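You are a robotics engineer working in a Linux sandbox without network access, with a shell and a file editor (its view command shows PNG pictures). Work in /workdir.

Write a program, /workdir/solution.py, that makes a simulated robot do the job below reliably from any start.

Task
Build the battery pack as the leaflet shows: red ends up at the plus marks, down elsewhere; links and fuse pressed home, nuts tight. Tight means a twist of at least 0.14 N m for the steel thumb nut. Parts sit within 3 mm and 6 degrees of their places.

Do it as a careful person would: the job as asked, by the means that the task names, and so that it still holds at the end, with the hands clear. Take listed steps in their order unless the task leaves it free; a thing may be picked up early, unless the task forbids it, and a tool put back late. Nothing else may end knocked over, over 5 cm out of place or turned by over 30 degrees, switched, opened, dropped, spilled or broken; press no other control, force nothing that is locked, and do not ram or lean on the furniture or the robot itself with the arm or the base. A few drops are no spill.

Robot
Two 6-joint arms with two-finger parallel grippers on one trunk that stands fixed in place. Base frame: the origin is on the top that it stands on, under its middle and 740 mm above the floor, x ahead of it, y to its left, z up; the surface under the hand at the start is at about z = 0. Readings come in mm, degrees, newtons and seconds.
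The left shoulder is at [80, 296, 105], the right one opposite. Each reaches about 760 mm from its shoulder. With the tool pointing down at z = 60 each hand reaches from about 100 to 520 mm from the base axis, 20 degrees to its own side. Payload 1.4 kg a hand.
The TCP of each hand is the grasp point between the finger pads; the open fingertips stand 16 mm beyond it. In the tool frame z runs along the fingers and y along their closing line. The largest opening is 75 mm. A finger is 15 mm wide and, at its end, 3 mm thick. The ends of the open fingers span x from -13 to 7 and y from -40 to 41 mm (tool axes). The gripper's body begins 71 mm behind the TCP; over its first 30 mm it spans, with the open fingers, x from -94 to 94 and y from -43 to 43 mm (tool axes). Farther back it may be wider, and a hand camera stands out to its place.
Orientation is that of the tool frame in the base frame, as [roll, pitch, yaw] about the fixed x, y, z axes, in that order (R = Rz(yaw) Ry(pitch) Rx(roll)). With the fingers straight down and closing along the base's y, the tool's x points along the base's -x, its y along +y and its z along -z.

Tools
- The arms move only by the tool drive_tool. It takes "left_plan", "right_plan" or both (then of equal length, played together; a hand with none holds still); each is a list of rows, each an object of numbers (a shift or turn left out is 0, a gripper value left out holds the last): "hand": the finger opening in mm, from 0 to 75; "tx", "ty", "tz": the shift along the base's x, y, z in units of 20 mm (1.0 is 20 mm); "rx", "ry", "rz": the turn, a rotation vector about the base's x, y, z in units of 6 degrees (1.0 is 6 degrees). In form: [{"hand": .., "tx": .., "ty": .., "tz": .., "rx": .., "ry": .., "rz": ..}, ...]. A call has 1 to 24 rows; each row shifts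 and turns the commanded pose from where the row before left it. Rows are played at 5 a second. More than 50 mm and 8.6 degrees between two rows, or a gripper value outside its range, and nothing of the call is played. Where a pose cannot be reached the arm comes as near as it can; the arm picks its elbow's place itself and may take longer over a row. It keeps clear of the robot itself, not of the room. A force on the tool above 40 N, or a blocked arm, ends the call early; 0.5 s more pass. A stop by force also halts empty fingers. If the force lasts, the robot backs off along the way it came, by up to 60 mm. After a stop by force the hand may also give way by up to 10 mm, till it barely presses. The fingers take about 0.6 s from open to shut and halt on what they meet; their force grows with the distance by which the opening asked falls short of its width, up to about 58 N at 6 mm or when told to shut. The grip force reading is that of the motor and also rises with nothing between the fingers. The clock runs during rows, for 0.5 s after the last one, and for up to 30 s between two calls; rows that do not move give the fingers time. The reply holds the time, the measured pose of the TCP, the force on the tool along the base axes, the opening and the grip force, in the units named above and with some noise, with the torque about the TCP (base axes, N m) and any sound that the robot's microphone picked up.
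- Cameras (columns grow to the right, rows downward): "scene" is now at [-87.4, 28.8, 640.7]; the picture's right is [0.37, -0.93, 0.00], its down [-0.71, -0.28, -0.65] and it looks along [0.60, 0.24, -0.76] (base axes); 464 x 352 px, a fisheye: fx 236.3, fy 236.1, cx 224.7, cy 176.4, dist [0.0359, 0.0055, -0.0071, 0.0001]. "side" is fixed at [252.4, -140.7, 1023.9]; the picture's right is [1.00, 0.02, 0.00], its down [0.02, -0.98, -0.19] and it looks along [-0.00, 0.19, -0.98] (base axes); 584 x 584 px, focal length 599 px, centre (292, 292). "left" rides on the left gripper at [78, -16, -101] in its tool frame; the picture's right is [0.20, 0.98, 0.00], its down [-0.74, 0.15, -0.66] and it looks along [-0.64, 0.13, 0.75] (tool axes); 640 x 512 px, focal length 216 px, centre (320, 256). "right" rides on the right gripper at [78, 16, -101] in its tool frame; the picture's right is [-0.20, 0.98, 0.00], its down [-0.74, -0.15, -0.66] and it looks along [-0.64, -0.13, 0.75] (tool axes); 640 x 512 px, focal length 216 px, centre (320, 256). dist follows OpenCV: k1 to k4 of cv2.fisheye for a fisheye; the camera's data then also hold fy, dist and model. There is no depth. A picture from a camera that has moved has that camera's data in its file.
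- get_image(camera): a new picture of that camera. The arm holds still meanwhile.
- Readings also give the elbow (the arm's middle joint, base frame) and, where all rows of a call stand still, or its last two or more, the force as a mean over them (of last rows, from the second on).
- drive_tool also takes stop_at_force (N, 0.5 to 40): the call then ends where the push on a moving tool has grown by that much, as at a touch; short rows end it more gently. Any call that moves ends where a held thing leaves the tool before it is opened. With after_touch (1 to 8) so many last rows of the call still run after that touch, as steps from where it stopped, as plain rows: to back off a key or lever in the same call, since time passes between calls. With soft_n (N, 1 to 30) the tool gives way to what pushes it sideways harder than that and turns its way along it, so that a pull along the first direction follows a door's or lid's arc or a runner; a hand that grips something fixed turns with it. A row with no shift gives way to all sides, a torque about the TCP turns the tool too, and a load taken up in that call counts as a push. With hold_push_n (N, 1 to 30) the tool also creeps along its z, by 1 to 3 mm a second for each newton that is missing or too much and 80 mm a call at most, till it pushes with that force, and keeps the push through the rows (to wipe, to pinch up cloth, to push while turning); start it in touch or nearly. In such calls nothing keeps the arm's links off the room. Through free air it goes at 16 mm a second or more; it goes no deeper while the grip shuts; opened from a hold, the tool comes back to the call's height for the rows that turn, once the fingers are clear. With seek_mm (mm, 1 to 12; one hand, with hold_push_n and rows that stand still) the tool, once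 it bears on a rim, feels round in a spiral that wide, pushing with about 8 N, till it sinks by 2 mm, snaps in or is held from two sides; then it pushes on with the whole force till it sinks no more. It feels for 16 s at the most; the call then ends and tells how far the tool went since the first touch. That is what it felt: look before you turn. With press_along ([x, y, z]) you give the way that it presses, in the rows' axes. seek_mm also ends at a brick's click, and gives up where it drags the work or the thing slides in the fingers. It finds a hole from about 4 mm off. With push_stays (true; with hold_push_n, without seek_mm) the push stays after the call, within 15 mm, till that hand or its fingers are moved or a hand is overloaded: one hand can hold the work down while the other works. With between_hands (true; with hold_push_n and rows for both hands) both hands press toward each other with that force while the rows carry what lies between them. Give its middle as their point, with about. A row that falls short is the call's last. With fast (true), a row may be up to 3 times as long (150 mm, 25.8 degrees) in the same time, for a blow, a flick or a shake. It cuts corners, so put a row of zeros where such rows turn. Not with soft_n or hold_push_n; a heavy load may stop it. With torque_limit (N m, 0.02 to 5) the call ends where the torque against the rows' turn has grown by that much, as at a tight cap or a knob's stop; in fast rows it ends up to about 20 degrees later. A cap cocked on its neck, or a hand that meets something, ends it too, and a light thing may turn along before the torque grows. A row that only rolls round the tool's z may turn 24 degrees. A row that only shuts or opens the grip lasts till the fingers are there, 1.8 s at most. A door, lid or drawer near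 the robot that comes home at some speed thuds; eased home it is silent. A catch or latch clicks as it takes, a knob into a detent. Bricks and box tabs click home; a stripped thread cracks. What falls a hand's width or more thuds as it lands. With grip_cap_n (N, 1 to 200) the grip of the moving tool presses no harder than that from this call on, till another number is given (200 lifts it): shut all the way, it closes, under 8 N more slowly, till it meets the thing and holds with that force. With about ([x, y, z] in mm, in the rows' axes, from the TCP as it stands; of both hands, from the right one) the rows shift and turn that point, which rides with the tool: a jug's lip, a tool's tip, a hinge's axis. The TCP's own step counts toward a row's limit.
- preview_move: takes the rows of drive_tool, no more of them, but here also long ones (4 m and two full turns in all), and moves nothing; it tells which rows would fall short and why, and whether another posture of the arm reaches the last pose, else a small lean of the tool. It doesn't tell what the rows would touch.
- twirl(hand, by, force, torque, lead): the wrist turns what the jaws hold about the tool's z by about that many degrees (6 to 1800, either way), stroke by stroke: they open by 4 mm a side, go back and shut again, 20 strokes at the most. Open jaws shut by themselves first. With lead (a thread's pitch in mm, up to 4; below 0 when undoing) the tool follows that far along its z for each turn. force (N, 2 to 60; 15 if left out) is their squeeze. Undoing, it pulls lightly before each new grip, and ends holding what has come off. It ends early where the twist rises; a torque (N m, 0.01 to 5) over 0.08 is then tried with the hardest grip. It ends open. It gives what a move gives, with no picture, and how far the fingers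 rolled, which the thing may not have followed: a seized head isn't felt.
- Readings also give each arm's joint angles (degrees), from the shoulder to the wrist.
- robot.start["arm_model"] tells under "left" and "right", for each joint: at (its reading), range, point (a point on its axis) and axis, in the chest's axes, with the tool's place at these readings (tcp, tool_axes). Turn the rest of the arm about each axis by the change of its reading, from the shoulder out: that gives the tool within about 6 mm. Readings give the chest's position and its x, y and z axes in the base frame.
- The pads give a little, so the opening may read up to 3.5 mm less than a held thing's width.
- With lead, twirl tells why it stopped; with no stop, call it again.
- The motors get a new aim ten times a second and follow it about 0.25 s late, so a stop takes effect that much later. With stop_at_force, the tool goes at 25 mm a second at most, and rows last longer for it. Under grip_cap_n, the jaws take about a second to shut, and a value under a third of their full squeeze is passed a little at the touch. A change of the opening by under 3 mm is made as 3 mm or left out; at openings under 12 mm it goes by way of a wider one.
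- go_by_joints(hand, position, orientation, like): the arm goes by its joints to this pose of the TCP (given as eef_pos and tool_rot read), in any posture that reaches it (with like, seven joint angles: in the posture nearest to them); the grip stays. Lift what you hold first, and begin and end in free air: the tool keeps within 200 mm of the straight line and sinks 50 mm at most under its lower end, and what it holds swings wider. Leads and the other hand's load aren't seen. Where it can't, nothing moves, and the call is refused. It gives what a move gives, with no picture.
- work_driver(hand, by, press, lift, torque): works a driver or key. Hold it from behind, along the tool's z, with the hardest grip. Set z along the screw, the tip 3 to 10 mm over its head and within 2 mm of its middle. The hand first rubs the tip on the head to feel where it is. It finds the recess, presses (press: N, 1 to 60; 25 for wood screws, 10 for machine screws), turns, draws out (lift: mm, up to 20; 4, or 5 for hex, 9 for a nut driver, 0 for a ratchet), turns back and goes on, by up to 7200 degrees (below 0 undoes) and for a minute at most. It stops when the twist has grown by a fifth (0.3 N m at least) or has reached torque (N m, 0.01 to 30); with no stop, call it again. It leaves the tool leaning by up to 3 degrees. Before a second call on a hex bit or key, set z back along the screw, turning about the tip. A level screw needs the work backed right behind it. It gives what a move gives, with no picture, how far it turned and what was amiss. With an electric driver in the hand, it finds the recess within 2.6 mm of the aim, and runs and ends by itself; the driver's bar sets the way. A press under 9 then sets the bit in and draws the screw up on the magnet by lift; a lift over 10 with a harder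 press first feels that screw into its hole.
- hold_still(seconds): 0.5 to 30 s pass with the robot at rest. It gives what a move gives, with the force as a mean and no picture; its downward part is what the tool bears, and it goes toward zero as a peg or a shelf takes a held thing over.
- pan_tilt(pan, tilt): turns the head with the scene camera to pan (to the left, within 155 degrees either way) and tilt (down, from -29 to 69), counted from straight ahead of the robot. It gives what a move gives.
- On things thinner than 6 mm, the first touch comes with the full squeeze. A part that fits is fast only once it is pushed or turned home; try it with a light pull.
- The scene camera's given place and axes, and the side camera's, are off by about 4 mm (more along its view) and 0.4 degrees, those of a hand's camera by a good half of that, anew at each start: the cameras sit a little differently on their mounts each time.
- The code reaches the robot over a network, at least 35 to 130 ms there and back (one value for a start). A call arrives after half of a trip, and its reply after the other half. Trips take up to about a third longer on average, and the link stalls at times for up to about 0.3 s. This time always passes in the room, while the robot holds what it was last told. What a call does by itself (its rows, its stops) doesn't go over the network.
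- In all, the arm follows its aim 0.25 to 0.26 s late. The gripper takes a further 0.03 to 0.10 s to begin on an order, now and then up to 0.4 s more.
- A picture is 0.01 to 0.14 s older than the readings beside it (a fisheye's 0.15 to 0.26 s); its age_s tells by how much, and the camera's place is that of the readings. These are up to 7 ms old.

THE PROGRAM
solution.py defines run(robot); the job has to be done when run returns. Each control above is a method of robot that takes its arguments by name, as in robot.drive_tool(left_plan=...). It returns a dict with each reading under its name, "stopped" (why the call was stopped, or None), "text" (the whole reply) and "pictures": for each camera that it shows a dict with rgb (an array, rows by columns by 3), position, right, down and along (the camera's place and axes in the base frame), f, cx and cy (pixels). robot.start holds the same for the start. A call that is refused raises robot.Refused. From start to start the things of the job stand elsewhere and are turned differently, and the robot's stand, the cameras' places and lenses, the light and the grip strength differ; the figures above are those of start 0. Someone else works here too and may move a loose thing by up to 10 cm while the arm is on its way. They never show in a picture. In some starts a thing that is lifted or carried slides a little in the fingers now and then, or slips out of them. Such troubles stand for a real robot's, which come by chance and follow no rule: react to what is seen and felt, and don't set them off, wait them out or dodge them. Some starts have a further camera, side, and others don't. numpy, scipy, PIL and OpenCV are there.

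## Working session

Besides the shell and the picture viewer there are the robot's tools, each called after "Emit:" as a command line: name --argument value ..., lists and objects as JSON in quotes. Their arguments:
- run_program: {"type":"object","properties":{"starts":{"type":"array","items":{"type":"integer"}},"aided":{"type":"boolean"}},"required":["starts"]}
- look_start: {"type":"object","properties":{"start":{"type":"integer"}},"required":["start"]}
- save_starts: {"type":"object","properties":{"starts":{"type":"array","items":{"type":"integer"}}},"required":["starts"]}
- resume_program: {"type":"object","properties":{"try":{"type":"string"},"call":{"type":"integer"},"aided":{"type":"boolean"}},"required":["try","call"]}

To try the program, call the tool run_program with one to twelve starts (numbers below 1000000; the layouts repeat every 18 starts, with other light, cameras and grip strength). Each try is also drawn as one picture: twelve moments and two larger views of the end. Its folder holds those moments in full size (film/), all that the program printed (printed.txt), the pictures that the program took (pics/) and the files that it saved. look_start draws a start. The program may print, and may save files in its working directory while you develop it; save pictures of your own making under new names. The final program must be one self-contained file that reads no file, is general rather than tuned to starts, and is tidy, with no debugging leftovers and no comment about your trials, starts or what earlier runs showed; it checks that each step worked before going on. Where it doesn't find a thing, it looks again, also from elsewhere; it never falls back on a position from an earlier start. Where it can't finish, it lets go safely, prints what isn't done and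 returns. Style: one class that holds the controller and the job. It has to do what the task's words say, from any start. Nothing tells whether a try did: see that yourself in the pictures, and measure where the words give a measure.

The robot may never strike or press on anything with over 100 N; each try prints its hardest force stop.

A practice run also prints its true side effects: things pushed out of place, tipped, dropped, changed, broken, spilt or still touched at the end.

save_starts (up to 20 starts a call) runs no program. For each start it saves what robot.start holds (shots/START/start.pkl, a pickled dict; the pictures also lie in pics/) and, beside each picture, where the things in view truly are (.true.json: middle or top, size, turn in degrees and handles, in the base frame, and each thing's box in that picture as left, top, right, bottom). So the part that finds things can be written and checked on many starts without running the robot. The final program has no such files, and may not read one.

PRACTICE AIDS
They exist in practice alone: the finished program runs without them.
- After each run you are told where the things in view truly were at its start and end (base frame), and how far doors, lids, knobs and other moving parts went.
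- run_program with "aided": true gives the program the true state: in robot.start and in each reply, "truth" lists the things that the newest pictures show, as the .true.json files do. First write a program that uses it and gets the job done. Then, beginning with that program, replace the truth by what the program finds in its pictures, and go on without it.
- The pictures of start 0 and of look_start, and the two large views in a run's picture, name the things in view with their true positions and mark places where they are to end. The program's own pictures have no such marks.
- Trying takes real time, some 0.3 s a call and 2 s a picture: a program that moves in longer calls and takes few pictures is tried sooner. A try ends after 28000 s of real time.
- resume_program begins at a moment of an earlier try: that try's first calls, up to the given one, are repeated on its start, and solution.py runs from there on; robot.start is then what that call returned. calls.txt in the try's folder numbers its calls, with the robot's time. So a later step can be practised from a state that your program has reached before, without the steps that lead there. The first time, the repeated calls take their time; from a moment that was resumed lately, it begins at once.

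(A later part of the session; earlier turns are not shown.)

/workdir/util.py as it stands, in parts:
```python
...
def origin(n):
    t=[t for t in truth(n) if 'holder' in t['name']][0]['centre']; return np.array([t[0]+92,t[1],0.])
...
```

```bash
cd /workdir && cat src/e4_handle.py
```

```text
    # ------------------------------------------------------------ keeping track of parts

    def fit_to(self, part, frame, doubts, views, guesses=()):
        others = self.landmarks() + self.scenery() + self.resting(part)
        return refit(part.kind, frame, doubts, views, others, self.random, guesses)

    def standing(self, part, frame, views):
        """The fit of a part that should stand at a pose in the pack, with whether it does or clearly does not.

        A part that has yet to be pressed or turned home may stand higher.
        """
        play = FITS[part.kind].entry * (part.kind in FASTENED)
        raised = [moved(frame, height * UP) for height in np.arange(2, play, 2)]
        doubts = [level_doubt(frame, 0.5, 1, 1, 1), level_doubt(frame, 0.6, 5, 3, 2)]
        found = self.fit_to(part, frame, doubts, views, raised)
        miss = found.frame[:3, 3] - frame[:3, 3]
        found.height = np.clip(miss[2], 0, play)
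        near = np.linalg.norm(miss - found.height * UP) < 3.5 and found.frame[:3, 2] @ frame[:3, 2] > 0.96
        found.right = near and found.good and max(found.score, found.merit * (part.kind in LATCHED)) > 0.5
        found.wrong = found.absent or found.good and not near
        return found

    def sight(self, part, view, least=0.0):
        """Fits a part anew to a fresh view of an empty hand, with this merit at least; returns how it moved."""
        frame, level = part.frame, (0.25, 0.25) if part.flat else (0.8, 2)
        doubts = [doubt(slack / 2, slack / 3) if part.hand else level_doubt(frame, slack, *level, 2 * slack)
                  for slack in (1.5, 5)]
        found = self.fit_to(part, frame, doubts, [view])
        if not part.hand and (found.merit < least or found.absent and not found.good):
            raise Lost(part, "the %s is not seen as it was thought to lie" % part.kind)
        if found.good:
            part.frame = found.frame
        return part.frame @ inverse(frame)

    def follow_load(self, hand, views, slack):
        """Fits the part in a hand to views, and notes if it may have slid between the pads by more than the slack."""
        part, tool = self.arms[hand].part, self.tool(hand)
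        doubts = [carry_cover(doubt(slide, 0.2, slide, 0.3, 2 * slide, 0.3), pose(-PAD_MIDDLE) @ part.in_hand)
                  for slide in (slack, 3.5, 11)]
        sunk = [tool @ moved(part.in_hand, -depth * unit(tool[2, :3] * (1, 0, 1))) for depth in (3, 6, 9, 12)]
        found = self.fit_to(part, tool @ part.in_hand, doubts, views, sunk)
        part.slid = not found.good or len(views) == 1 and (part.slid or found.far)
        if found.good:
            part.in_hand = inverse(tool) @ found.frame

    def check_hold(self, hand):
        """Raises a setback if the hand has lost its part."""
        arm = self.arms[hand]
        part = arm.part
        if not holds(arm.width, part.grip):
            part.frame, part.hand, arm.part = self.tool(hand) @ part.in_hand, None, None
            raise Lost(part, "the %s is not in the %s hand" % (part.kind, hand))

    def look_with_load(self, hand, slack=0.2):
        """Sees where a hand and its part are; with the other hand's camera too, if that one watches."""
        self.check_hold(hand)
        views = [self.look(each) for each in (hand, OTHER[hand]) if each in (hand, self.watcher)]
        self.follow_load(hand, [view for view in views if view.sure or view.hand == hand], slack)

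    def watch(self, hand, frame):
        """Lets the other hand watch, from another side, how the part in a hand goes down to a pose."""
        arm, tool = self.arms[hand], self.tool(hand)
        point = apply(tool @ arm.part.in_hand, lower_end(arm.part.form, frame))
        arm.ahead = [self.aimed(hand, self.tool_over(hand, frame, height)) for height in (0, HOVER / 2, HOVER)]
        with contextlib.suppress(Setback):
            if self.look_at(OTHER[hand], point, 160, [unit((tool @ arm.mount)[:3, 3] - point), -tool[:3, 2]]):
                self.watcher = OTHER[hand]
        arm.ahead = []
        self.look_with_load(hand, 1.5)

    def close_views(self, point, count):
        views = []
        for hand in sorted(HANDS, key=lambda hand: abs(apply(self.world, point)[1] - ARM_FOOT[hand][1])):
            with contextlib.suppress(Setback):
                self.park(OTHER[hand])
                while len(views) < count:
                    view = self.look_at(hand, point, 150, [unit(view.frame[:3, 3] - point) for view in views])
                    if view is None:
                        break
                    views.append(view)
            if len(views) == count:
                break
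        return views

    def find_again(self, part, goals):
        """Looks for a part in the places that it may have slipped into, where it was, about there and everywhere."""
        point = apply(part.frame, middle_of(part.form))
        point[2] = min(point[2], 40 if distance_to(self.base, point[None] * (1, 1, 0))[0] > 15 else 112)
        views = self.close_views(point, 3)
        for goal in [goal for goal in goals if views and goal.part is None]:
            found = self.standing(part, goal.frame, views)
            if found.right and found.merit > 0.6:
                return self.assign(part, goal, part.kind not in FASTENED, found.height)
        known = [other for other in self.parts if other is not part]
        for more in (0, 8, 20):
            views += self.survey(more, point if more < 20 else None) if more else []
            self.parts = list(known)
            self.detect(views, [part.kind], rechecked=True)
            if not all(found.doubtful for found in self.parts[len(known):]):
                return

    # ------------------------------------------------------------ taking and leaving parts

    def set_width(self, hand, width):
        """Sets the opening of a hand; returns why the fingers were stopped, if they were."""
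        return self.drive(hand, [{"hand": float(min(width, OPEN))}])

    def withdraw(self, hand, distance, way=UP):
        """Moves the tool straight away, by less if the arm does not reach; returns whether its load held it back."""
        for share in (1, 0.6, 0.3):
            with contextlib.suppress(Setback):
                aim = moved(self.tool(hand), share * distance * way)
                short = self.slide(hand, aim, 14) != OUT_OF_REACH and apart(self.tool(hand), aim)[0] > 11
                if short and not self.arms[hand].part:
                    self.slide(hand, aim, 14)
                return short
        return False

    def close_in(self, hand, part, grip, planned, way):
        """Comes at a part from this side, aiming by the hand's camera, and shuts; returns its pose in the tool."""
        tool = planned
        self.travel(hand, self.posture(hand, moved(tool, HOVER * way)), min(OPEN, grip.width + PICK_GAP))
        try:
            for distance in (14, 0, 0):
                tool = self.sight(part, self.look(hand), 0.58 if distance and not part.rechecked else 0) @ tool
                if far_off(tool, planned):
                    raise Setback("the %s lies a little elsewhere" % part.kind)
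                if distance:
                    self.settle(hand, moved(tool, HOVER * way), 2.0, 5.0 if way is UP else 2.0)
                across, along = (1.2, 3.0 if way is UP else 1.2) if distance else (0.7, 0.7)
                if self.settle(hand, moved(tool, distance * way), across, along):
                    raise Setback("the way to the %s is blocked" % part.kind)
            stopped = self.set_width(hand, 0)
            if "force" in (stopped or "") or not holds(self.arms[hand].width, grip):
                self.set_width(hand, grip.width + PICK_GAP)
                raise Lost(part, "the %s hand missed the %s" % (hand, part.kind))
        except Setback:
            self.withdraw(hand, HOVER - np.dot(self.tool(hand)[:3, 3] - tool[:3, 3], way), way)
            raise
        return untwist(twist(inverse(self.tool(hand)) @ tool) * IN_PADS) @ inverse(grip.tool)

    def pick(self, move):
        hand, part = move.hand, move.part
        self.park(OTHER[hand])
        part.in_hand = self.close_in(hand, part, move.grip, move.tool, UP)
        self.arms[hand].part, part.hand, part.grip, part.slid = part, hand, move.grip, not part.flat
        self.look_with_load(hand, 0.7)
        low, first = self.tool(hand), part.in_hand
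        if part.kind == "holder" and apart(part.frame, shift(z=SHOULDER))[0] < 12:
            for height in (6, 14, 24):
                self.sink(hand, low @ first, height)
        stuck = self.withdraw(hand, HOVER)
        self.look_with_load(hand, 0.5)
        if stuck:
            self.drive(hand, [{"tz": -HOVER / 80}] * 3)
            self.slide(hand, low)
            self.let_go(hand, PICK_GAP)
            raise Lost(part, "the %s is stuck" % part.kind)

    def shove(self, move):
        """Pushes a part along with the shut fingertips; it has to be found again after that."""
        hand, part = move.hand, move.part
        self.park(OTHER[hand])
        self.travel(hand, self.posture(hand, moved(move.tool, HOVER * UP)), 0)
        for step in [HOVER * UP, 12 * UP, *np.linspace(0, SHOVE, 6)[:, None] * move.way]:
            self.look(hand)
            if self.settle(hand, moved(move.tool, step), 1.5, 0.8):
                break
        self.withdraw(hand, HOVER)
        part.frame = moved(part.frame, step * (0.8, 0.8, 0))
        raise Lost(part, "the %s had to be pushed out of its spot" % part.kind)

    def carry(self, hand, tool, frame=None):
        """Takes a loaded hand to a tool pose; a part that is to go down to a pose from there is watched as needed."""
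        part = self.arms[hand].part
        planned = part.in_hand
        self.travel(hand, self.posture(hand, tool))
        self.look_with_load(hand)
        if frame is not None and (part.slid or part.kind == "fuse"):
            self.watch(hand, frame)
        if far_off(inverse(part.in_hand), inverse(planned)):
            raise Setback("the %s has slid in the %s hand" % (part.kind, hand))

    def hand_over(self, move):
        """Holds a part out in the air for the other hand, which takes it from another side."""
        giver, taker, part = move.hand, OTHER[move.hand], move.part
        self.carry(giver, move.tool)
        part.frame, part.regrips = self.tool(giver) @ part.in_hand, part.regrips + 1
        tool = part.frame @ move.taking
        part.in_hand = self.close_in(taker, part, move.grip, tool, -tool[:3, 2])
        self.set_width(giver, part.grip.width + PICK_GAP)
        self.arms[giver].part, self.arms[taker].part, part.hand, part.grip = None, part, taker, move.grip
        self.withdraw(giver, HOVER, -self.tool(giver)[:3, 2])
        self.park(giver)
        self.look_with_load(taker, 0.7)

    def let_go(self, hand, gap):
        arm = self.arms[hand]
        part = arm.part
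        part.frame, part.hand, arm.part = self.tool(hand) @ part.in_hand, None, None
        self.set_width(hand, part.grip.width + gap)
        self.withdraw(hand, HOVER)

    def tool_over(self, hand, frame, height):
        """The pose of the tool that holds its part this high over a pose."""
        return moved(frame @ inverse(self.arms[hand].part.in_hand), height * UP)

    def load_miss(self, hand, frame):
        """How far the lowest end of the part in a hand is from where it is at this pose."""
        part = self.arms[hand].part
        end = lower_end(part.form, frame)
        return apply(self.tool(hand) @ part.in_hand, end) - apply(frame, end)

    def line_up(self, hand, frame, height, across):
        """Brings the part in a hand this high over a pose and this near across; returns whether the way was free."""
        part = self.arms[hand].part
        first = part.in_hand
        for _ in range(4):
            end = apply(part.in_hand, lower_end(part.form, frame))
            blocked = self.settle(hand, self.tool_over(hand, frame, height), across, 1.0, end)
            self.look_with_load(hand)
            miss = self.load_miss(hand, frame)
            if np.hypot(*miss[:2]) < 1.3 * across and abs(miss[2] - height) < 1.6:
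                break
            if blocked or far_off(inverse(part.in_hand), inverse(first)):
                return False
        return True

    def bring_over(self, hand, frame, height):
        self.park(OTHER[hand])
        self.carry(hand, self.tool_over(hand, frame, height), frame)

    def put_down(self, move):
        """Leaves the part in a hand on the table, to be gripped anew."""
        hand, part = move.hand, move.part
        frame = moved(move.tool @ part.in_hand, -DROP * UP)
        self.bring_over(hand, frame, HOVER + DROP)
        if not self.line_up(hand, frame, 5, 2.0) and move.rest is not None:
            self.withdraw(hand, HOVER)
            part.misjudged = True
            raise Setback("the %s cannot be put down so" % part.kind)
        self.slide(hand, self.tool_over(hand, frame, max(-1.0, self.load_miss(hand, frame)[2] - 8)), 3)
        self.let_go(hand, PICK_GAP)
        part.frame, part.flat, part.regrips = frame if move.rest is None else move.rest, True, part.regrips + 1
        part.rechecked = False
        if move.rest is None:
            raise Lost(part, "the %s was left as it hung" % part.kind)
        self.sight(part, self.look(hand))

    # ------------------------------------------------------------ fitting parts into the pack

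    def push(self, hand, frame, force, rows=8, **options):
        """Pushes the part in a hand straight down with this force; returns its height over its place then."""
        self.press(hand, force, rows, **options)
        self.look_with_load(hand)
        return self.load_miss(hand, frame)[2]

    def sink(self, hand, frame, height):
        """Eases the part in a hand toward this height over its place; returns the height that it has then."""
        self.slide(hand, self.tool_over(hand, frame, height), 3)
        self.look_with_load(hand)
        return self.load_miss(hand, frame)[2]

    def astray(self, hand, frame):
        """Whether a hand holds its part clearly beside its place."""
        pads = apply(self.tool(hand), PAD_MIDDLE) - apply(self.tool_over(hand, frame, 0), PAD_MIDDLE)
        return min(np.hypot(*miss[:2]) for miss in (pads, self.load_miss(hand, frame))) > 5.5

    def enter(self, hand, frame, fitting, reach):
        """Gets the part in a hand past the rim of its place, feeling this far round; returns whether it did."""
        latched, inside = self.arms[hand].part.kind in LATCHED, fitting.entry - fitting.bite
        if not self.line_up(hand, frame, fitting.entry + 2.5, 0.4):
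            return False
        height = self.sink(hand, frame, fitting.entry - 4.5)
        if height > inside and np.hypot(*self.load_miss(hand, frame)[:2]) > 2.5:
            self.withdraw(hand, 6)
            self.line_up(hand, frame, fitting.entry + 2, 0.5)
        elif latched and height > inside - 1.5:
            height = self.push(hand, frame, fitting.pushes[0])
        if height > inside - 1.5 * latched and not self.snaps:
            height = self.push(hand, frame, fitting.pushes[0], 2, seek_mm=reach)
            height -= (fitting.bite - 1.1) * (np.hypot(*self.load_miss(hand, frame)[:2]) < 1.2)
        return height <= inside and not self.astray(hand, frame)

    def press_home(self, hand, frame, fitting):
        """Takes the part in a hand from inside its rim down to its place; returns whether it may be let go there."""
        part = self.arms[hand].part
        latched, height = part.kind in LATCHED, self.load_miss(hand, frame)[2]
        while height > 6 and not latched:
            aim = max(height - 11, 2)
            height = self.sink(hand, frame, aim)
            if height > aim + 3:
                break
        for force in fitting.pushes:
            if self.snaps:
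                break
            height = self.push(hand, frame, force)
            if height < 1.5 and not latched:
                break
        upright = (self.tool(hand) @ part.in_hand)[:3, 2] @ frame[:3, 2] > 0.96
        return upright and not self.astray(hand, frame) and (latched or height < 4.5)

    def snap_home(self, hand, part, frame):
        """Presses with the shut fingertips on the middle of a part, then on its ends; returns whether it snaps home."""
        rotation = self.tool(hand)[:3, :3]
        tip = np.array([1.5 - np.clip(40 * rotation[2, 0], -4, 4), 0, TIP])
        self.set_width(hand, 0)
        for side in (0, 0.55, -0.55):
            tool = pose(apply(frame, part.form.most * (side, 0, 1)) - rotation @ tip, rotation)
            for height in (14, 8):
                self.settle(hand, moved(tool, height * UP), 0.5, 1.0, tip)
                self.look(hand)
            self.slide(hand, moved(tool, 2 * UP), 3)
            self.press(hand, 22 if side else 30, 12)
            self.withdraw(hand, HOVER)
            if self.snaps:
                break
        return self.snaps > 0

    def fit_in(self, move):
        """Feels the part in a hand into its place, presses or turns it home and lets go."""
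        hand, part, fitting = move.hand, move.part, FITS[move.part.kind]
        frame = move.tool @ part.in_hand
        for reach in (2.5, 3.5, 5):
            self.bring_over(hand, frame, fitting.rise)
            self.snaps = 0
            inside = self.enter(hand, frame, fitting, reach)
            if inside and (part.kind == "nut" or self.press_home(hand, frame, fitting)) or self.snaps:
                break
            self.withdraw(hand, fitting.rise - self.load_miss(hand, frame)[2])
            part.slid = True
        else:
            part.misjudged = True
            raise Setback("the %s does not go into its place" % part.kind)
        self.leave(hand, frame, move.goal)

    def leave(self, hand, frame, goal):
        """Lets go of the part in a hand at its goal, a nut after turning it home, and checks that it sits there."""
        part = self.arms[hand].part
        firm = self.tighten(hand, frame) if part.kind == "nut" else self.snaps > 0
        self.let_go(hand, RELEASE_GAP)
        found = self.standing(part, frame, [self.look(hand)])
        if not (firm or found.right or found.wrong):
            views = self.close_views(apply(frame, middle_of(part.form)), 3)
            found = self.standing(part, frame, views or [self.look(hand)])
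        if not (firm or found.right) and (found.wrong or found.count > 60 or part.kind in FASTENED):
            raise Lost(part, "the %s does not sit in its place" % part.kind)
        self.assign(part, goal, firm or part.kind not in FASTENED, found.height)

    def assign(self, part, goal, done, height=0.0):
        part.frame, part.flat = moved(goal.frame, (not done) * height * UP), False
        part.place, goal.part, goal.done = goal, part, done

    def unassign(self, part):
        part.place.part, part.place.done, part.place = None, False, None

    def fasten(self, goal):
        """Goes back to a part that stands in its place but is not fast, and presses or turns it home."""
        part, goal.tries, self.snaps = goal.part, goal.tries + 1, 0
        found = self.fitting_stances(part, goal.frame[None], grips(part.kind))
        if not np.isfinite(found.cost).any():
            raise Setback("no way to fasten the %s" % part.kind)
        k = found.cost.argmin()
        hand, tool, grip = HANDS[found.hand[k]], found.tool[k], grips(part.kind)[found.way[k]]
        self.barred.append(tool)
        self.park(OTHER[hand])
        if part.kind == "nut":
            part.in_hand = self.close_in(hand, part, grip, part.frame @ inverse(goal.frame) @ tool, UP)
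            self.arms[hand].part, part.hand, part.grip = part, hand, grip
            return self.leave(hand, tool @ inverse(grip.tool), goal)
        self.travel(hand, self.posture(hand, moved(tool, (HOVER + 6) * UP)), 20)
        self.look(hand)
        if self.snap_home(hand, part, goal.frame):
            self.assign(part, goal, True)
        elif not self.standing(part, goal.frame, [self.look(hand)]).right:
            raise Lost(part, "the %s does not sit in its place" % part.kind)

    def roll_range(self, hand, frame, tool):
        """The rolls about a stud, from the most to the least, that the tool can make from this pose on a nut."""
        part, rolls = self.arms[hand].part, 7.5 * np.arange(-32, 33)
        tools = frame @ [spin(z=roll) for roll in rolls] @ inverse(frame) @ tool
        good = joint_room(self.postures(hand, moved(tools, 5 * UP))) > 1.5
        centres, radii = self.balls(hand, self.postures(hand, tools), part.grip.width + PICK_GAP)
        good &= clearance(centres, radii + 6 * (radii > 12), self.obstacles(part)) > 0.5
        good &= self.gaps(hand, self.postures(hand, tools), part.grip.width + PICK_GAP, []) > 8
        ends = np.r_[-1, np.flatnonzero(~good & (rolls != 0)), len(rolls)]
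        return rolls[ends[ends < 32].max() + 1:ends[ends > 32].min()][::-1]

    def roll(self, hand, frame, tool, rolls, pace=16, **options):
        """Turns the tool about a stud through these rolls; returns why it was stopped, if it was."""
        path = [self.aimed(hand, frame @ spin(z=roll) @ inverse(frame) @ tool) for roll in rolls]
        return self.follow(hand, path, pace, **options) if path else None

    def tighten(self, hand, frame):
        """Runs the nut in a hand down its stud, stroke by stroke; returns whether it is tight.

        Where a stroke ends on the torque, a slow one with a fresh grip and more torque has to end so too.
        """
        part, height, snug, stops = self.arms[hand].part, self.load_miss(hand, frame)[2], False, 0
        grip, tool = frame @ part.grip.usual, moved(self.tool(hand), -0.7 * UP)
        with contextlib.suppress(Setback):
            self.park(OTHER[hand], alone=True)
        rolls = self.roll_range(hand, frame, grip)

        def rolled():
            return rolls.mean() + angles(self.tool(hand)[:3, :3] @ (turn(rolls.mean() * UP) @ grip[:3, :3]).T)[2]

        stroke = rolls[rolls < 0]
        for _ in range(50):
            start = rolled()
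            stopped = self.roll(hand, frame, tool, stroke, 4 if snug else 16, torque_limit=TIGHT if snug else SNUG)
            height -= (start - rolled()) * PITCH / 360
            twisted = "torque" in (stopped or "")
            stops += twisted
            if twisted and height > 3:
                start, twisted = rolled(), False
                self.roll(hand, frame, tool, rolls[rolls > start][::-1])
                height += (rolled() - start) * PITCH / 360
            if twisted and snug or stops > 4 or height < -4:
                return twisted
            self.set_width(hand, part.grip.width + PICK_GAP)
            tool, snug = moved(grip, max(0, height) * UP), twisted
            self.roll(hand, frame, tool, rolls[rolls > rolled()][::-1])
            self.look(hand)
            with contextlib.suppress(Setback):
                self.settle(hand, frame @ spin(z=rolls[0]) @ inverse(frame) @ tool, 0.8, 0.8)
            self.set_width(hand, 0)
            if not holds(self.arms[hand].width, part.grip):
                break
            stroke = rolls[1:7 if snug else None]
        return False
```

```bash
cd /workdir && sed -n '372,434p' runs/039_start144/out.txt | cut -c1-190 | grep -v "^  look"; grep -n "call 3[5-9][0-9] \|call 4[0-9][0-9] " runs/039_start144/out.txt | head
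```

```text
   load e0.76/68 o0.71 slip [0.1 0.0 -0.0 -0.0 0.2 0.0] w17.1 at [123.8 46.2 0.1] z [0.3 0.1] yaw -0.2 ERR [-0.0 0.2 -0.4]
   load e0.84/76 o0.74 slip [-0.0 0.0 -0.0 -0.0 -0.0 0.0] w17.1 at [124.0 45.2 30.6] z [0.1 0.0] yaw -0.2 ERR [0.1 0.2 0.1]
== call 465 t=636 cell 1 cpu 90 MB 334
 plan 0.8s ('left', 'hand_over', 'tilt', -91, '[-77.5 -154.0 170.1]', 'cost 5.4', 'w18')
   load e0.78/76 o0.63 slip [0.0 -0.0 0.0 0.0 -0.0 -0.0] w17.1 at [-54.6 -211.7 171.5] z [-19.8 53.6] yaw 19.7 ERR [-0.9 0.7 0.3]
   sight cell OK e0.77/87 o0.48 moved [0.5 0.0 0.3] 0.1deg ERR [-0.3 0.7 0.6]
   settle 1 [-3.0 -0.0 -2.2] -> [0.1 -0.7 -1.7] 0.3deg
   settle 2 [-2.5 -16.9 5.7] -> [-0.4 -1.0 0.7] 0.4deg
   sight cell OK e0.73/96 o0.47 moved [-0.1 -0.0 -0.1] 0.0deg ERR [-0.4 0.7 0.5]
   settle 4 [-2.1 -13.2 7.1] -> [-0.2 0.0 0.1] 0.2deg
   sight cell OK e0.76/103 o0.49 moved [-0.1 -0.1 -0.2] 0.0deg ERR [-0.4 0.5 0.3]
   settle 2 [-0.7 1.2 1.1] -> [-0.2 0.0 0.6] 0.1deg
   drive 481 {} 0.0 1.0s went [-0.2 0.1 -0.6] F [0.9 -0.9 0.9] w17.1 g58
   drive 482 {} 27.0 0.8s went [0.2 0.0 1.1] F [0.3 1.2 1.8] w26.9 g0
   load e0.81/82 o0.43 slip [-0.0 -0.0 -0.0 0.0 0.0 -0.0] w17.1 at [-53.5 -211.9 171.8] z [-19.9 53.6] yaw -162.6 ERR [0.2 -0.5 -0.3]
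== call 486 t=668 cell 1 cpu 94 MB 334
 plan 0.1s ('right', 'fit_in', 'tilt', 35, '[18.0 -25.4 76.8]', 'cost 1.7', False)
   load e0.78/97 o0.62 slip [-0.0 0.0 0.0 -0.0 -0.0 0.0] w17.1 at [20.1 -14.5 153.6] z [0.6 -0.3] yaw -90.5 ERR [0.4 0.4 0.2]
   settle 6 [2.0 -0.5 59.2] -> [0.4 0.3 -0.3] 0.2deg
   load e0.78/34 o0.11 slip [0.0 0.0 0.0 -0.0 0.0 0.0] w17.1 at [17.4 -12.7 94.1] z [0.1 0.0] yaw -89.8 ERR [0.5 0.3 0.6]
   settle 4 [-0.6 1.3 -0.4] -> [-0.2 -0.2 -0.2] 0.1deg
   load e0.77/31 o0.10 slip [0.0 0.0 0.0 -0.0 0.0 0.0] w17.1 at [16.8 -14.1 94.6] z [0.2 -0.1] yaw -89.9 ERR [-0.1 -0.2 0.1]
   settle 3 [-1.1 -0.2 0.1] -> [0.1 -0.4 0.5] 0.1deg
   load e0.80/36 o0.08 slip [0.0 -0.0 0.0 0.0 0.0 -0.0] w17.1 at [18.2 -14.7 95.6] z [0.2 -0.1] yaw -90.0 ERR [0.3 0.3 0.2]
   settle 3 [0.2 -0.7 1.2] -> [0.0 0.2 -0.2] 0.1deg
   load e0.82/32 o0.05 slip [0.0 0.0 0.0 -0.0 0.0 0.0] w17.1 at [18.5 -14.3 94.5] z [0.2 -0.1] yaw -90.0 ERR [-0.4 -0.3 0.0]
   load e0.82/30 o0.09 slip [0.0 -0.0 0.0 -0.0 0.0 0.0] w17.1 at [18.1 -14.4 88.2] z [0.1 -0.1] yaw -90.0 ERR [0.2 -0.4 -0.2]
   load e0.74/26 o0.15 slip [0.0 0.0 0.0 -0.0 0.0 0.0] w17.1 at [17.6 -14.0 83.4] z [-0.1 -0.1] yaw -90.0 ERR [-0.4 -0.1 -0.1]
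   drive 514 {'hold_push_n': 12} None 2.7s went [-0.1 1.3 -3.8] F [0.4 -4.1 12.9] w17.1 g58
   drive 515 {'hold_push_n': 3} None 1.4s went [0.2 0.8 1.0] F [0.1 -3.4 8.4] w17.1 g58
   load e0.64/26 o0.16 slip [-0.0 0.0 -0.0 -0.0 0.0 -0.0] w17.1 at [18.4 -12.9 82.1] z [-0.4 1.1] yaw -90.2 ERR [0.2 0.7 -0.3]
   drive 517 {} 24.0 1.5s went [-0.6 0.3 -2.0] F [-0.4 -0.6 0.9] w23.8 g0
   standing 1 right cell e0.74/39 o0.30 [-0.0 -0.0 -0.2] 0.1deg ERR [0.0 -0.0 -0.3]
   standing 3 right cell e0.87/244 o0.73 [0.1 0.2 -0.1] 0.2deg ERR [0.0 0.0 -0.3]
   standing 3 right cell e0.68/182 o0.34 [-0.1 -0.2 0.2] 0.1deg ERR [0.0 -0.0 -0.3]
   standing 3 WRONG cell e0.08/236 o0.25 BAD [-0.0 0.0 -0.1] 0.1deg ERR [-14.0 12.0 0.7]
Trying anew: a cell is not seen in its place.
   standing 3 WRONG cell e0.17/232 o0.24 BAD [0.0 -0.0 0.1] 0.2deg ERR [-14.0 12.0 0.7]
 detect 3 views 3s 
   TRUE [([18, -15, 63], 180), ([19, -14, 62], 180), ([18, -14, 56], 180)] EST []
287:== call 356 t=507 cell 3 cpu 80 MB 334
306:== call 379 t=534 cell 2 cpu 82 MB 334
322:== call 396 t=550 cell 2 cpu 84 MB 334
339:== call 423 t=589 cell 2 cpu 86 MB 334
360:== call 450 t=620 cell 1 cpu 89 MB 334
376:== call 465 t=636 cell 1 cpu 90 MB 334
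394:== call 486 t=668 cell 1 cpu 94 MB 334
```

```bash
cd /workdir && sed -n '179,360p' runs/039_start144/out.txt | cut -c1-170 | grep -v "^  look\|settle\|load " 
```

```text
== call 236 t=335 cell 4 cpu 64 MB 334
 plan 0.3s ('left', 'pick', 'tilt', 33, '[-50.1 51.6 45.7]', 'cost 5.9', 'w18')
   LAG 16 None
   sight cell OK e0.85/102 o0.71 moved [0.0 0.1 -0.0] 0.6deg ERR [-0.1 0.4 0.3]
   LAG 17 None
   LAG 36 held back
Trying anew: the way to the cell is blocked.
== call 243 t=347 cell 4 cpu 65 MB 334
 plan 0.3s ('right', 'pick', 'tilt', -18, '[-49.3 49.9 44.6]', 'cost 6.7', 'w18')
   LAG 30 held back
   sight cell OK e0.80/104 o0.75 moved [0.6 0.3 0.0] 0.6deg ERR [-0.1 -0.2 0.3]
   sight cell OK e0.76/116 o0.77 moved [0.1 0.1 -0.1] 0.3deg ERR [0.0 -0.1 0.0]
   sight cell OK e0.72/126 o0.66 moved [0.0 0.0 -0.1] 0.4deg ERR [0.3 -0.0 -0.1]
   drive 259 {} 0.0 1.3s went [0.3 1.7 0.3] F [-1.7 -5.5 -0.1] w17.1 g58
== call 262 t=373 cell 4 cpu 67 MB 334
 plan 0.5s ('right', 'hand_over', 'tilt', -55, '[-60.1 -219.9 144.5]', 'cost 3.5', 'w18')
   sight cell OK e0.41/83 o0.44 moved [-0.0 -0.3 0.3] 0.1deg ERR [0.6 0.6 -0.5]
   sight cell OK e0.50/77 o0.56 moved [0.0 -0.1 0.3] 0.0deg ERR [0.6 0.4 -0.2]
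   sight cell OK e0.68/79 o0.60 FAR moved [0.2 -0.9 0.6] 1.2deg ERR [1.0 -0.1 -0.0]
   drive 281 {} 0.0 1.0s went [-0.1 0.2 -0.5] F [-1.5 2.4 0.2] w17.1 g58
   drive 282 {} 27.0 0.8s went [-0.1 0.4 0.4] F [0.9 -1.0 0.0] w26.9 g0
== call 285 t=411 cell 4 cpu 69 MB 334
 plan 0.3s ('left', 'fit_in', 'tilt', 20, '[17.4 44.1 78.0]', 'cost -0.2', False)
   load2 e0.76/168 o0.65 slip [0.7 -0.0 -0.9 0.0 -0.1 -0.0] w17.1 at [17.7 43.0 156.1] z [0.6 -0.0] yaw 105.5 ERR [1.0 0.0 -0.4]
   load2 e0.37/90 o0.29 BAD slip [0.0 0.0 0.0 -0.0 -0.0 0.0] w17.1 at [17.5 42.6 93.0] z [-0.2 0.1] yaw 105.3 ERR [0.5 -0.4 -0.5]
   load2 e0.37/109 o0.33 BAD slip [0.0 0.0 0.0 -0.0 -0.0 0.0] w17.1 at [17.9 42.4 94.6] z [0.1 0.0] yaw 105.2 ERR [0.9 -0.6 0.1]
   load2 e0.41/87 o0.27 BAD slip [0.0 0.0 0.0 -0.0 -0.0 0.0] w17.1 at [18.3 42.2 89.9] z [0.3 -0.0] yaw 105.0 ERR [0.5 0.2 -0.6]
   load2 e0.45/78 o0.31 slip [0.0 0.0 -0.0 0.0 0.0 -0.0] w17.1 at [18.3 42.0 83.4] z [0.3 0.0] yaw 104.9 ERR [0.5 -0.0 -0.1]
   drive 311 {'hold_push_n': 12} None 3.2s went [0.1 0.5 -2.9] F [-0.6 -0.1 14.3] w17.1 g57
   drive 312 {'hold_push_n': 3} None 1.4s went [0.2 -0.5 0.8] F [-2.8 1.2 5.6] w17.1 g58
   load2 e0.55/40 o0.30 slip [0.0 0.0 0.0 0.0 -0.0 -0.0] w17.1 at [18.3 42.0 81.8] z [0.5 -0.2] yaw 105.0 ERR [0.6 -0.1 -0.7]
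   drive 315 {} 24.0 2.5s went [0.3 0.6 0.6] F [0.2 -0.4 0.6] w24.1 g0
   standing 1 right cell e0.70/45 o0.29 [0.3 0.1 0.1] 0.3deg ERR [0.0 -0.0 -0.3]
== call 317 t=450 cell 3 cpu 76 MB 334
 plan 0.5s ('left', 'pick', 'tilt', 0, '[-97.5 334.8 17.3]', 'cost 4.3', 'w18')
   sight cell OK e0.64/149 o0.64 moved [-0.1 -0.2 -0.0] 0.0deg ERR [-0.4 0.0 0.0]
   sight cell OK e0.60/142 o0.69 moved [0.0 -0.0 -0.0] 0.2deg ERR [-0.3 0.0 0.0]
   sight cell OK e0.53/129 o0.59 moved [0.1 -0.1 -0.0] 0.1deg ERR [-0.3 -0.1 0.0]
   drive 331 {} 0.0 1.0s went [-0.2 -0.1 0.1] F [0.6 -0.5 -0.3] w17.1 g58
== call 334 t=478 cell 3 cpu 78 MB 334
 plan 0.5s ('left', 'hand_over', 'tilt', -30, '[-118.0 0.1 122.6]', 'cost 3.5', 'w18')
   sight cell OK e0.65/67 o0.47 moved [0.1 -0.0 -0.0] 0.0deg ERR [-0.1 -0.6 0.2]
   sight cell OK e0.59/69 o0.39 moved [0.0 -0.0 -0.1] 0.0deg ERR [-0.0 -0.6 0.2]
   sight cell OK e0.58/70 o0.48 moved [0.0 -0.0 -0.1] 0.1deg ERR [-0.0 -0.6 0.1]
   drive 352 {} 0.0 1.0s went [-0.2 -0.2 -0.3] F [-1.3 1.2 0.2] w17.1 g58
   drive 353 {} 27.0 0.8s went [0.0 -0.8 0.7] F [-0.1 -1.7 0.0] w26.9 g0
== call 356 t=507 cell 3 cpu 80 MB 334
 plan 0.3s ('right', 'fit_in', 'tilt', 20, '[-18.0 -43.8 77.9]', 'cost -0.2', False)
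   drive 374 {'hold_push_n': 12} None 2.6s went [-0.0 -0.5 -6.2] F [0.4 0.2 14.6] w17.1 g58
   drive 375 {'hold_push_n': 3} None 1.5s went [0.9 0.1 1.1] F [1.4 1.1 8.0] w17.1 g58
   drive 377 {} 24.0 1.7s went [0.4 0.4 -2.3] F [0.1 -0.1 1.7] w24.1 g0
   standing 1 right cell e0.66/60 o0.42 [-0.2 0.0 -0.0] 0.4deg ERR [1.0 0.0 -0.3]
== call 379 t=534 cell 2 cpu 82 MB 334
 plan 0.9s ('right', 'pick', 'tilt', 35, '[-142.8 192.3 58.1]', 'cost 4.7', 'w18')
   sight cell OK e0.81/113 o0.80 moved [0.0 0.1 0.0] 0.0deg ERR [0.1 0.1 -0.3]
   sight cell OK e0.78/119 o0.78 moved [-0.3 -0.1 -0.0] 0.0deg ERR [-0.2 -0.0 -0.3]
   sight cell OK e0.55/116 o0.68 moved [-0.1 -0.1 0.0] 0.0deg ERR [-0.3 -0.1 -0.3]
   drive 393 {} 0.0 1.0s went [1.0 -0.3 0.6] F [-0.8 -2.7 0.0] w17.1 g58
== call 396 t=550 cell 2 cpu 84 MB 334
 plan 0.4s ('right', 'hand_over', 'tilt', -63, '[18.5 -182.3 202.5]', 'cost 3.5', 'w18')
   sight cell OK e0.72/89 o0.55 FAR moved [-0.6 -0.5 0.3] 0.5deg ERR [-0.5 0.6 -0.1]
   sight cell OK e0.76/88 o0.48 moved [-0.0 -0.0 0.1] 0.0deg ERR [-0.6 0.6 -0.0]
   sight cell OK e0.88/95 o0.46 moved [-0.0 -0.0 0.0] 0.0deg ERR [-0.6 0.5 -0.0]
   drive 419 {} 0.0 1.0s went [-0.0 -0.0 0.0] F [1.9 -0.5 -0.2] w17.1 g57
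   drive 420 {} 27.0 1.0s went [-0.2 -0.2 0.3] F [2.5 -0.5 0.6] w27.3 g0
== call 423 t=589 cell 2 cpu 86 MB 334
 plan 0.2s ('left', 'fit_in', 'tilt', 10, '[-18.0 15.5 77.8]', 'cost -0.2', False)
   drive 445 {'hold_push_n': 12} None 2.7s went [-0.2 -0.1 -3.1] F [-1.9 1.8 11.9] w17.1 g58
   drive 446 {'hold_push_n': 3} None 1.4s went [0.4 -0.1 1.0] F [-0.7 0.1 5.2] w17.1 g58
   drive 448 {} 24.0 1.4s went [-1.3 -0.9 -1.2] F [-1.0 0.2 2.5] w24.1 g0
   standing 1 right cell e0.78/51 o0.21 [0.0 0.0 0.1] 0.1deg ERR [0.0 -0.0 -0.3]
== call 450 t=620 cell 1 cpu 89 MB 334
```

```bash
cd /workdir && sed -n '179,215p' runs/039_start144/out.txt | cut -c1-170; sed -n 1,30p lk2.py; ls runs/039_start144/pics | sed -n '74,84p'
```

```text
== call 236 t=335 cell 4 cpu 64 MB 334
 plan 0.3s ('left', 'pick', 'tilt', 33, '[-50.1 51.6 45.7]', 'cost 5.9', 'w18')
   LAG 16 None
  look 77 l sure 0.83/340 [-1.1 0.8 -0.6 -0.4 -0.1 0.1] tcp [-37.9 44.9 88.8]
   sight cell OK e0.85/102 o0.71 moved [0.0 0.1 -0.0] 0.6deg ERR [-0.1 0.4 0.3]
   LAG 17 None
   settle 2 [12.2 -6.8 11.7] -> [15.8 -9.3 12.8] 1.4deg
   LAG 36 held back
   settle 2 [15.8 -9.3 30.8] -> [23.3 -15.1 21.5] 7.9deg
Trying anew: the way to the cell is blocked.
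== call 243 t=347 cell 4 cpu 65 MB 334
 plan 0.3s ('right', 'pick', 'tilt', -18, '[-49.3 49.9 44.6]', 'cost 6.7', 'w18')
   LAG 30 held back
  look 78 r sure 0.74/273 [-0.1 -0.1 -0.3 0.0 -0.0 -0.2] tcp [-48.1 50.5 78.9]
   sight cell OK e0.80/104 o0.75 moved [0.6 0.3 0.0] 0.6deg ERR [-0.1 -0.2 0.3]
   settle 2 [0.0 0.0 20.3] -> [-0.6 0.1 -3.0] 0.4deg
  look 79 r sure 0.77/239 [1.3 -0.0 0.9 0.0 0.2 0.1] tcp [-48.1 49.3 54.9]
   sight cell OK e0.76/116 o0.77 moved [0.1 0.1 -0.1] 0.3deg ERR [0.0 -0.1 0.0]
   settle 5 [-0.0 -1.3 10.8] -> [0.4 0.0 0.2] 0.3deg
  look 80 r sure 0.80/232 [-0.4 0.2 -0.5 0.2 0.1 0.1] tcp [-48.1 51.0 44.6]
   sight cell OK e0.72/126 o0.66 moved [0.0 0.0 -0.1] 0.4deg ERR [0.3 -0.0 -0.1]
   drive 259 {} 0.0 1.3s went [0.3 1.7 0.3] F [-1.7 -5.5 -0.1] w17.1 g58
  look 81 r sure 0.79/224 [0.2 -0.4 -0.4 0.1 -0.0 0.0] tcp [-47.5 52.6 45.5]
   load e0.63/80 o0.42 FAR slip [-1.1 0.0 0.1 -0.0 -2.1 0.0] w17.1 at [-27.0 1.7 34.8] z [-18.9 54.1] yaw 24.3 ERR [0.3 0.4 -0.4]
  look 82 r sure 0.76/294 [-0.4 0.6 -0.3 0.2 -0.0 -0.1] tcp [-47.7 51.9 77.3]
   load e0.74/83 o0.49 slip [0.0 0.0 0.0 -0.0 -0.0 0.0] w17.1 at [-27.2 1.1 66.4] z [-18.9 54.1] yaw 25.0 ERR [0.1 -0.2 -0.7]
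== call 262 t=373 cell 4 cpu 67 MB 334
 plan 0.5s ('right', 'hand_over', 'tilt', -55, '[-60.1 -219.9 144.5]', 'cost 3.5', 'w18')
  look 83 r sure 0.77/414 [-0.1 0.1 -0.3 -0.1 0.3 -0.2] tcp [-60.9 -220.3 142.6]
   load e0.82/93 o0.64 slip [0.0 -0.0 -0.0 0.0 0.0 -0.0] w17.1 at [-66.8 -168.6 163.2] z [11.2 -48.6] yaw 45.5 ERR [0.6 0.9 -0.9]
  look 84 l sure 0.85/500 [-0.3 -0.7 -0.3 0.2 -0.1 -0.0] tcp [-86.7 -146.1 174.8]
   sight cell OK e0.41/83 o0.44 moved [-0.0 -0.3 0.3] 0.1deg ERR [0.6 0.6 -0.5]
   settle 1 [-2.1 3.0 0.1] -> [0.7 0.1 -1.6] 0.4deg
   settle 3 [-8.6 13.5 6.0] -> [0.5 -0.5 -0.6] 0.2deg
  look 85 l sure 0.84/447 [1.1 -0.3 0.4 0.1 0.2 0.1] tcp [-75.4 -163.9 166.2]
   sight cell OK e0.50/77 o0.56 moved [0.0 -0.1 0.3] 0.0deg ERR [0.6 0.4 -0.2]
   settle 4 [-7.5 9.1 4.8] -> [0.5 0.4 -0.6] 0.1deg
"""python lk2.py run:pic:x,y,z ... crop about a world point, raw (no overlay unless O=1) -> v/tmp.png"""
from lk import *
ims=[]
for a in sys.argv[1:]:
    r,k,*p=a.split(':'); v=get(r,int(k)); C=int(os.environ.get('C',30)); Z=int(os.environ.get('Z',6))
    pt=np.array([float(x) for x in p[0].split(',')]) if p else apply(v.tool,(0,0,14))
    x,y=(int(np.clip(c-C,0,m-2*C)) for c,m in zip(pixels(v,pt),(640,512)))
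    im=draw(v,None,Z) if os.environ.get('O') else up(show(v,.8),Z)
    im=np.ascontiguousarray(im[y*Z:(y+2*C)*Z,x*Z:(x+2*C)*Z]); cv2.putText(im,r[-2:]+':'+k,(3,14),0,.5,(255,255,0),1); ims.append(im)
save('tmp',mosaic(ims,min(len(ims),int(os.environ.get('COLS',4)))))
1005_right.png
1007_right.json
1007_right.png
1009_right.json
1009_right.png
100_left.json
100_left.png
1012_left.json
1012_left.png
1014_left.json
1014_left.png
```

```bash
cd /workdir && C=250 Z=1 COLS=3 python lk2.py 039_start144:76:0,20,60 039_start144:77:0,20,60 039_start144:78:0,20,60 039_start144:80:0,20,60  039_start144:82:0,20,60 039_start144:83:0,20,60; sed -n '234,250p' runs/039_start144/calls.txt | cut -c1-200
```

```text
234 333.4 s drive_tool
235 334.6 s drive_tool
236 334.7 s get_image
237 340.2 s drive_tool
238 340.3 s get_image
239 341.9 s drive_tool
240 342.9 s drive_tool
241 345.1 s drive_tool
242 345.9 s drive_tool
243 346.7 s drive_tool
244 352.7 s drive_tool
245 353.5 s drive_tool
246 355.7 s drive_tool
247 361.2 s drive_tool
248 362.2 s drive_tool
249 362.5 s get_image
250 364.3 s drive_tool
```

View /workdir/v/tmp.png

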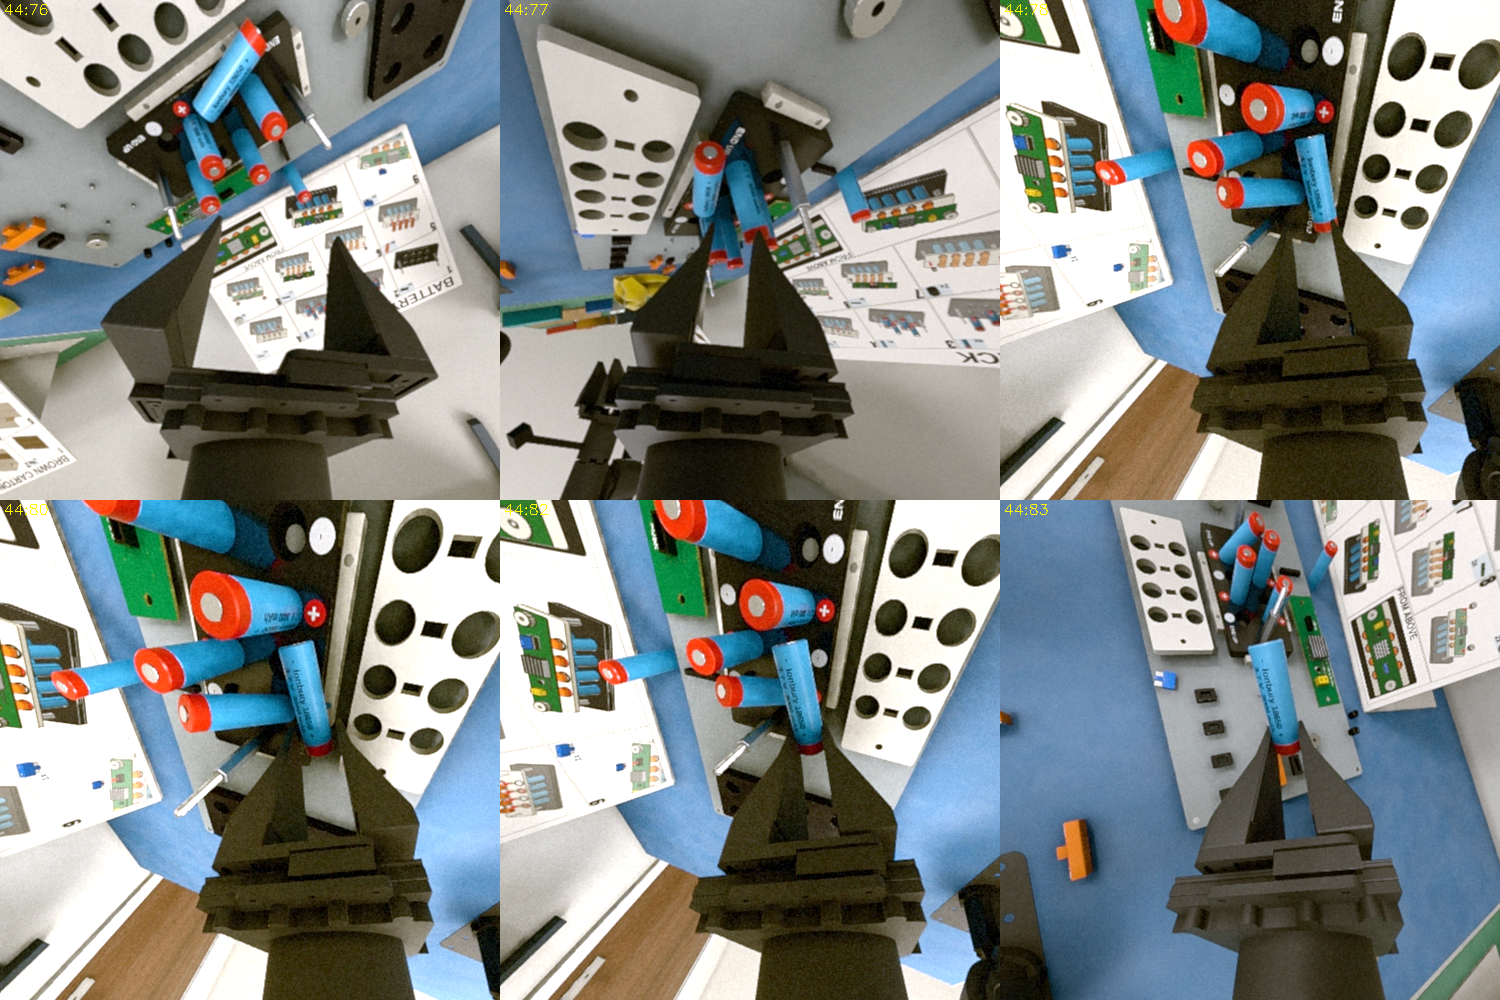

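```bash
cd /workdir && sed -n '1135,1225p' runs/039_start153/out.txt | cut -c1-170 | grep -v "^  look"; python -c "
from util import origin; print(origin(153%18))"
```

```text
   load e0.74/49 o0.81 slip [-0.1 -0.0 -0.1 0.0 0.0 -0.0] w19.0 at [129.8 -149.6 31.7] z [0.0 0.1] yaw 15.1 
== call 1266 t=1654 nut 1 cpu 204 MB 334
 plan 0.3s ('right', 'put_down', 'tilt', 20, '[-91.6 -2.7 32.2]', 'cost 6.0', 'w19')
   [1267 drive_tool] heard: thud
   drive 1268 {} 0.0 1.0s went [-1.2 -1.2 -2.1] F [-2.7 -2.7 -2.0] w0.0 g42
   FORCED DROP nut [-94.  -2. 133.] w 0.0
Trying anew: the nut is not in the right hand.
   standing 3 WRONG nut e0.01/63 o0.22 BAD [-0.0 0.0 -0.0] 0.0deg 
 detect 3 views 3s 
   TRUE [] EST []
 detect 11 views 13s 
   TRUE [] EST []
 detect 31 views 16s 
   TRUE [] EST []
== call 1344 t=1842 nut 1 cpu 244 MB 499
 detect 20 views 13s nu[-246 189 10]
   TRUE [] EST [([-242, 194, 10], 89)]
Trying anew: a nut had to be looked for again.
== call 1390 t=1950 nut 1 cpu 261 MB 499
 plan 0.6s None
Trying anew: no way to handle the nut.
   standing 3  nut e0.00/0 o0.00 BAD [0.0 0.0 0.0] 0.0deg 
 detect 3 views 3s nu[-245 189 9]
   TRUE [] EST [([-241, 194, 9], 90)]
== call 1396 t=1972 nut 1 cpu 265 MB 499
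 plan 1.1s None
Trying anew: no way to handle the nut.
   standing 3  nut e0.00/0 o0.00 BAD [0.0 0.0 0.0] 0.0deg 
 detect 3 views 2s 
   TRUE [] EST []
[345.  40.   0.]
```

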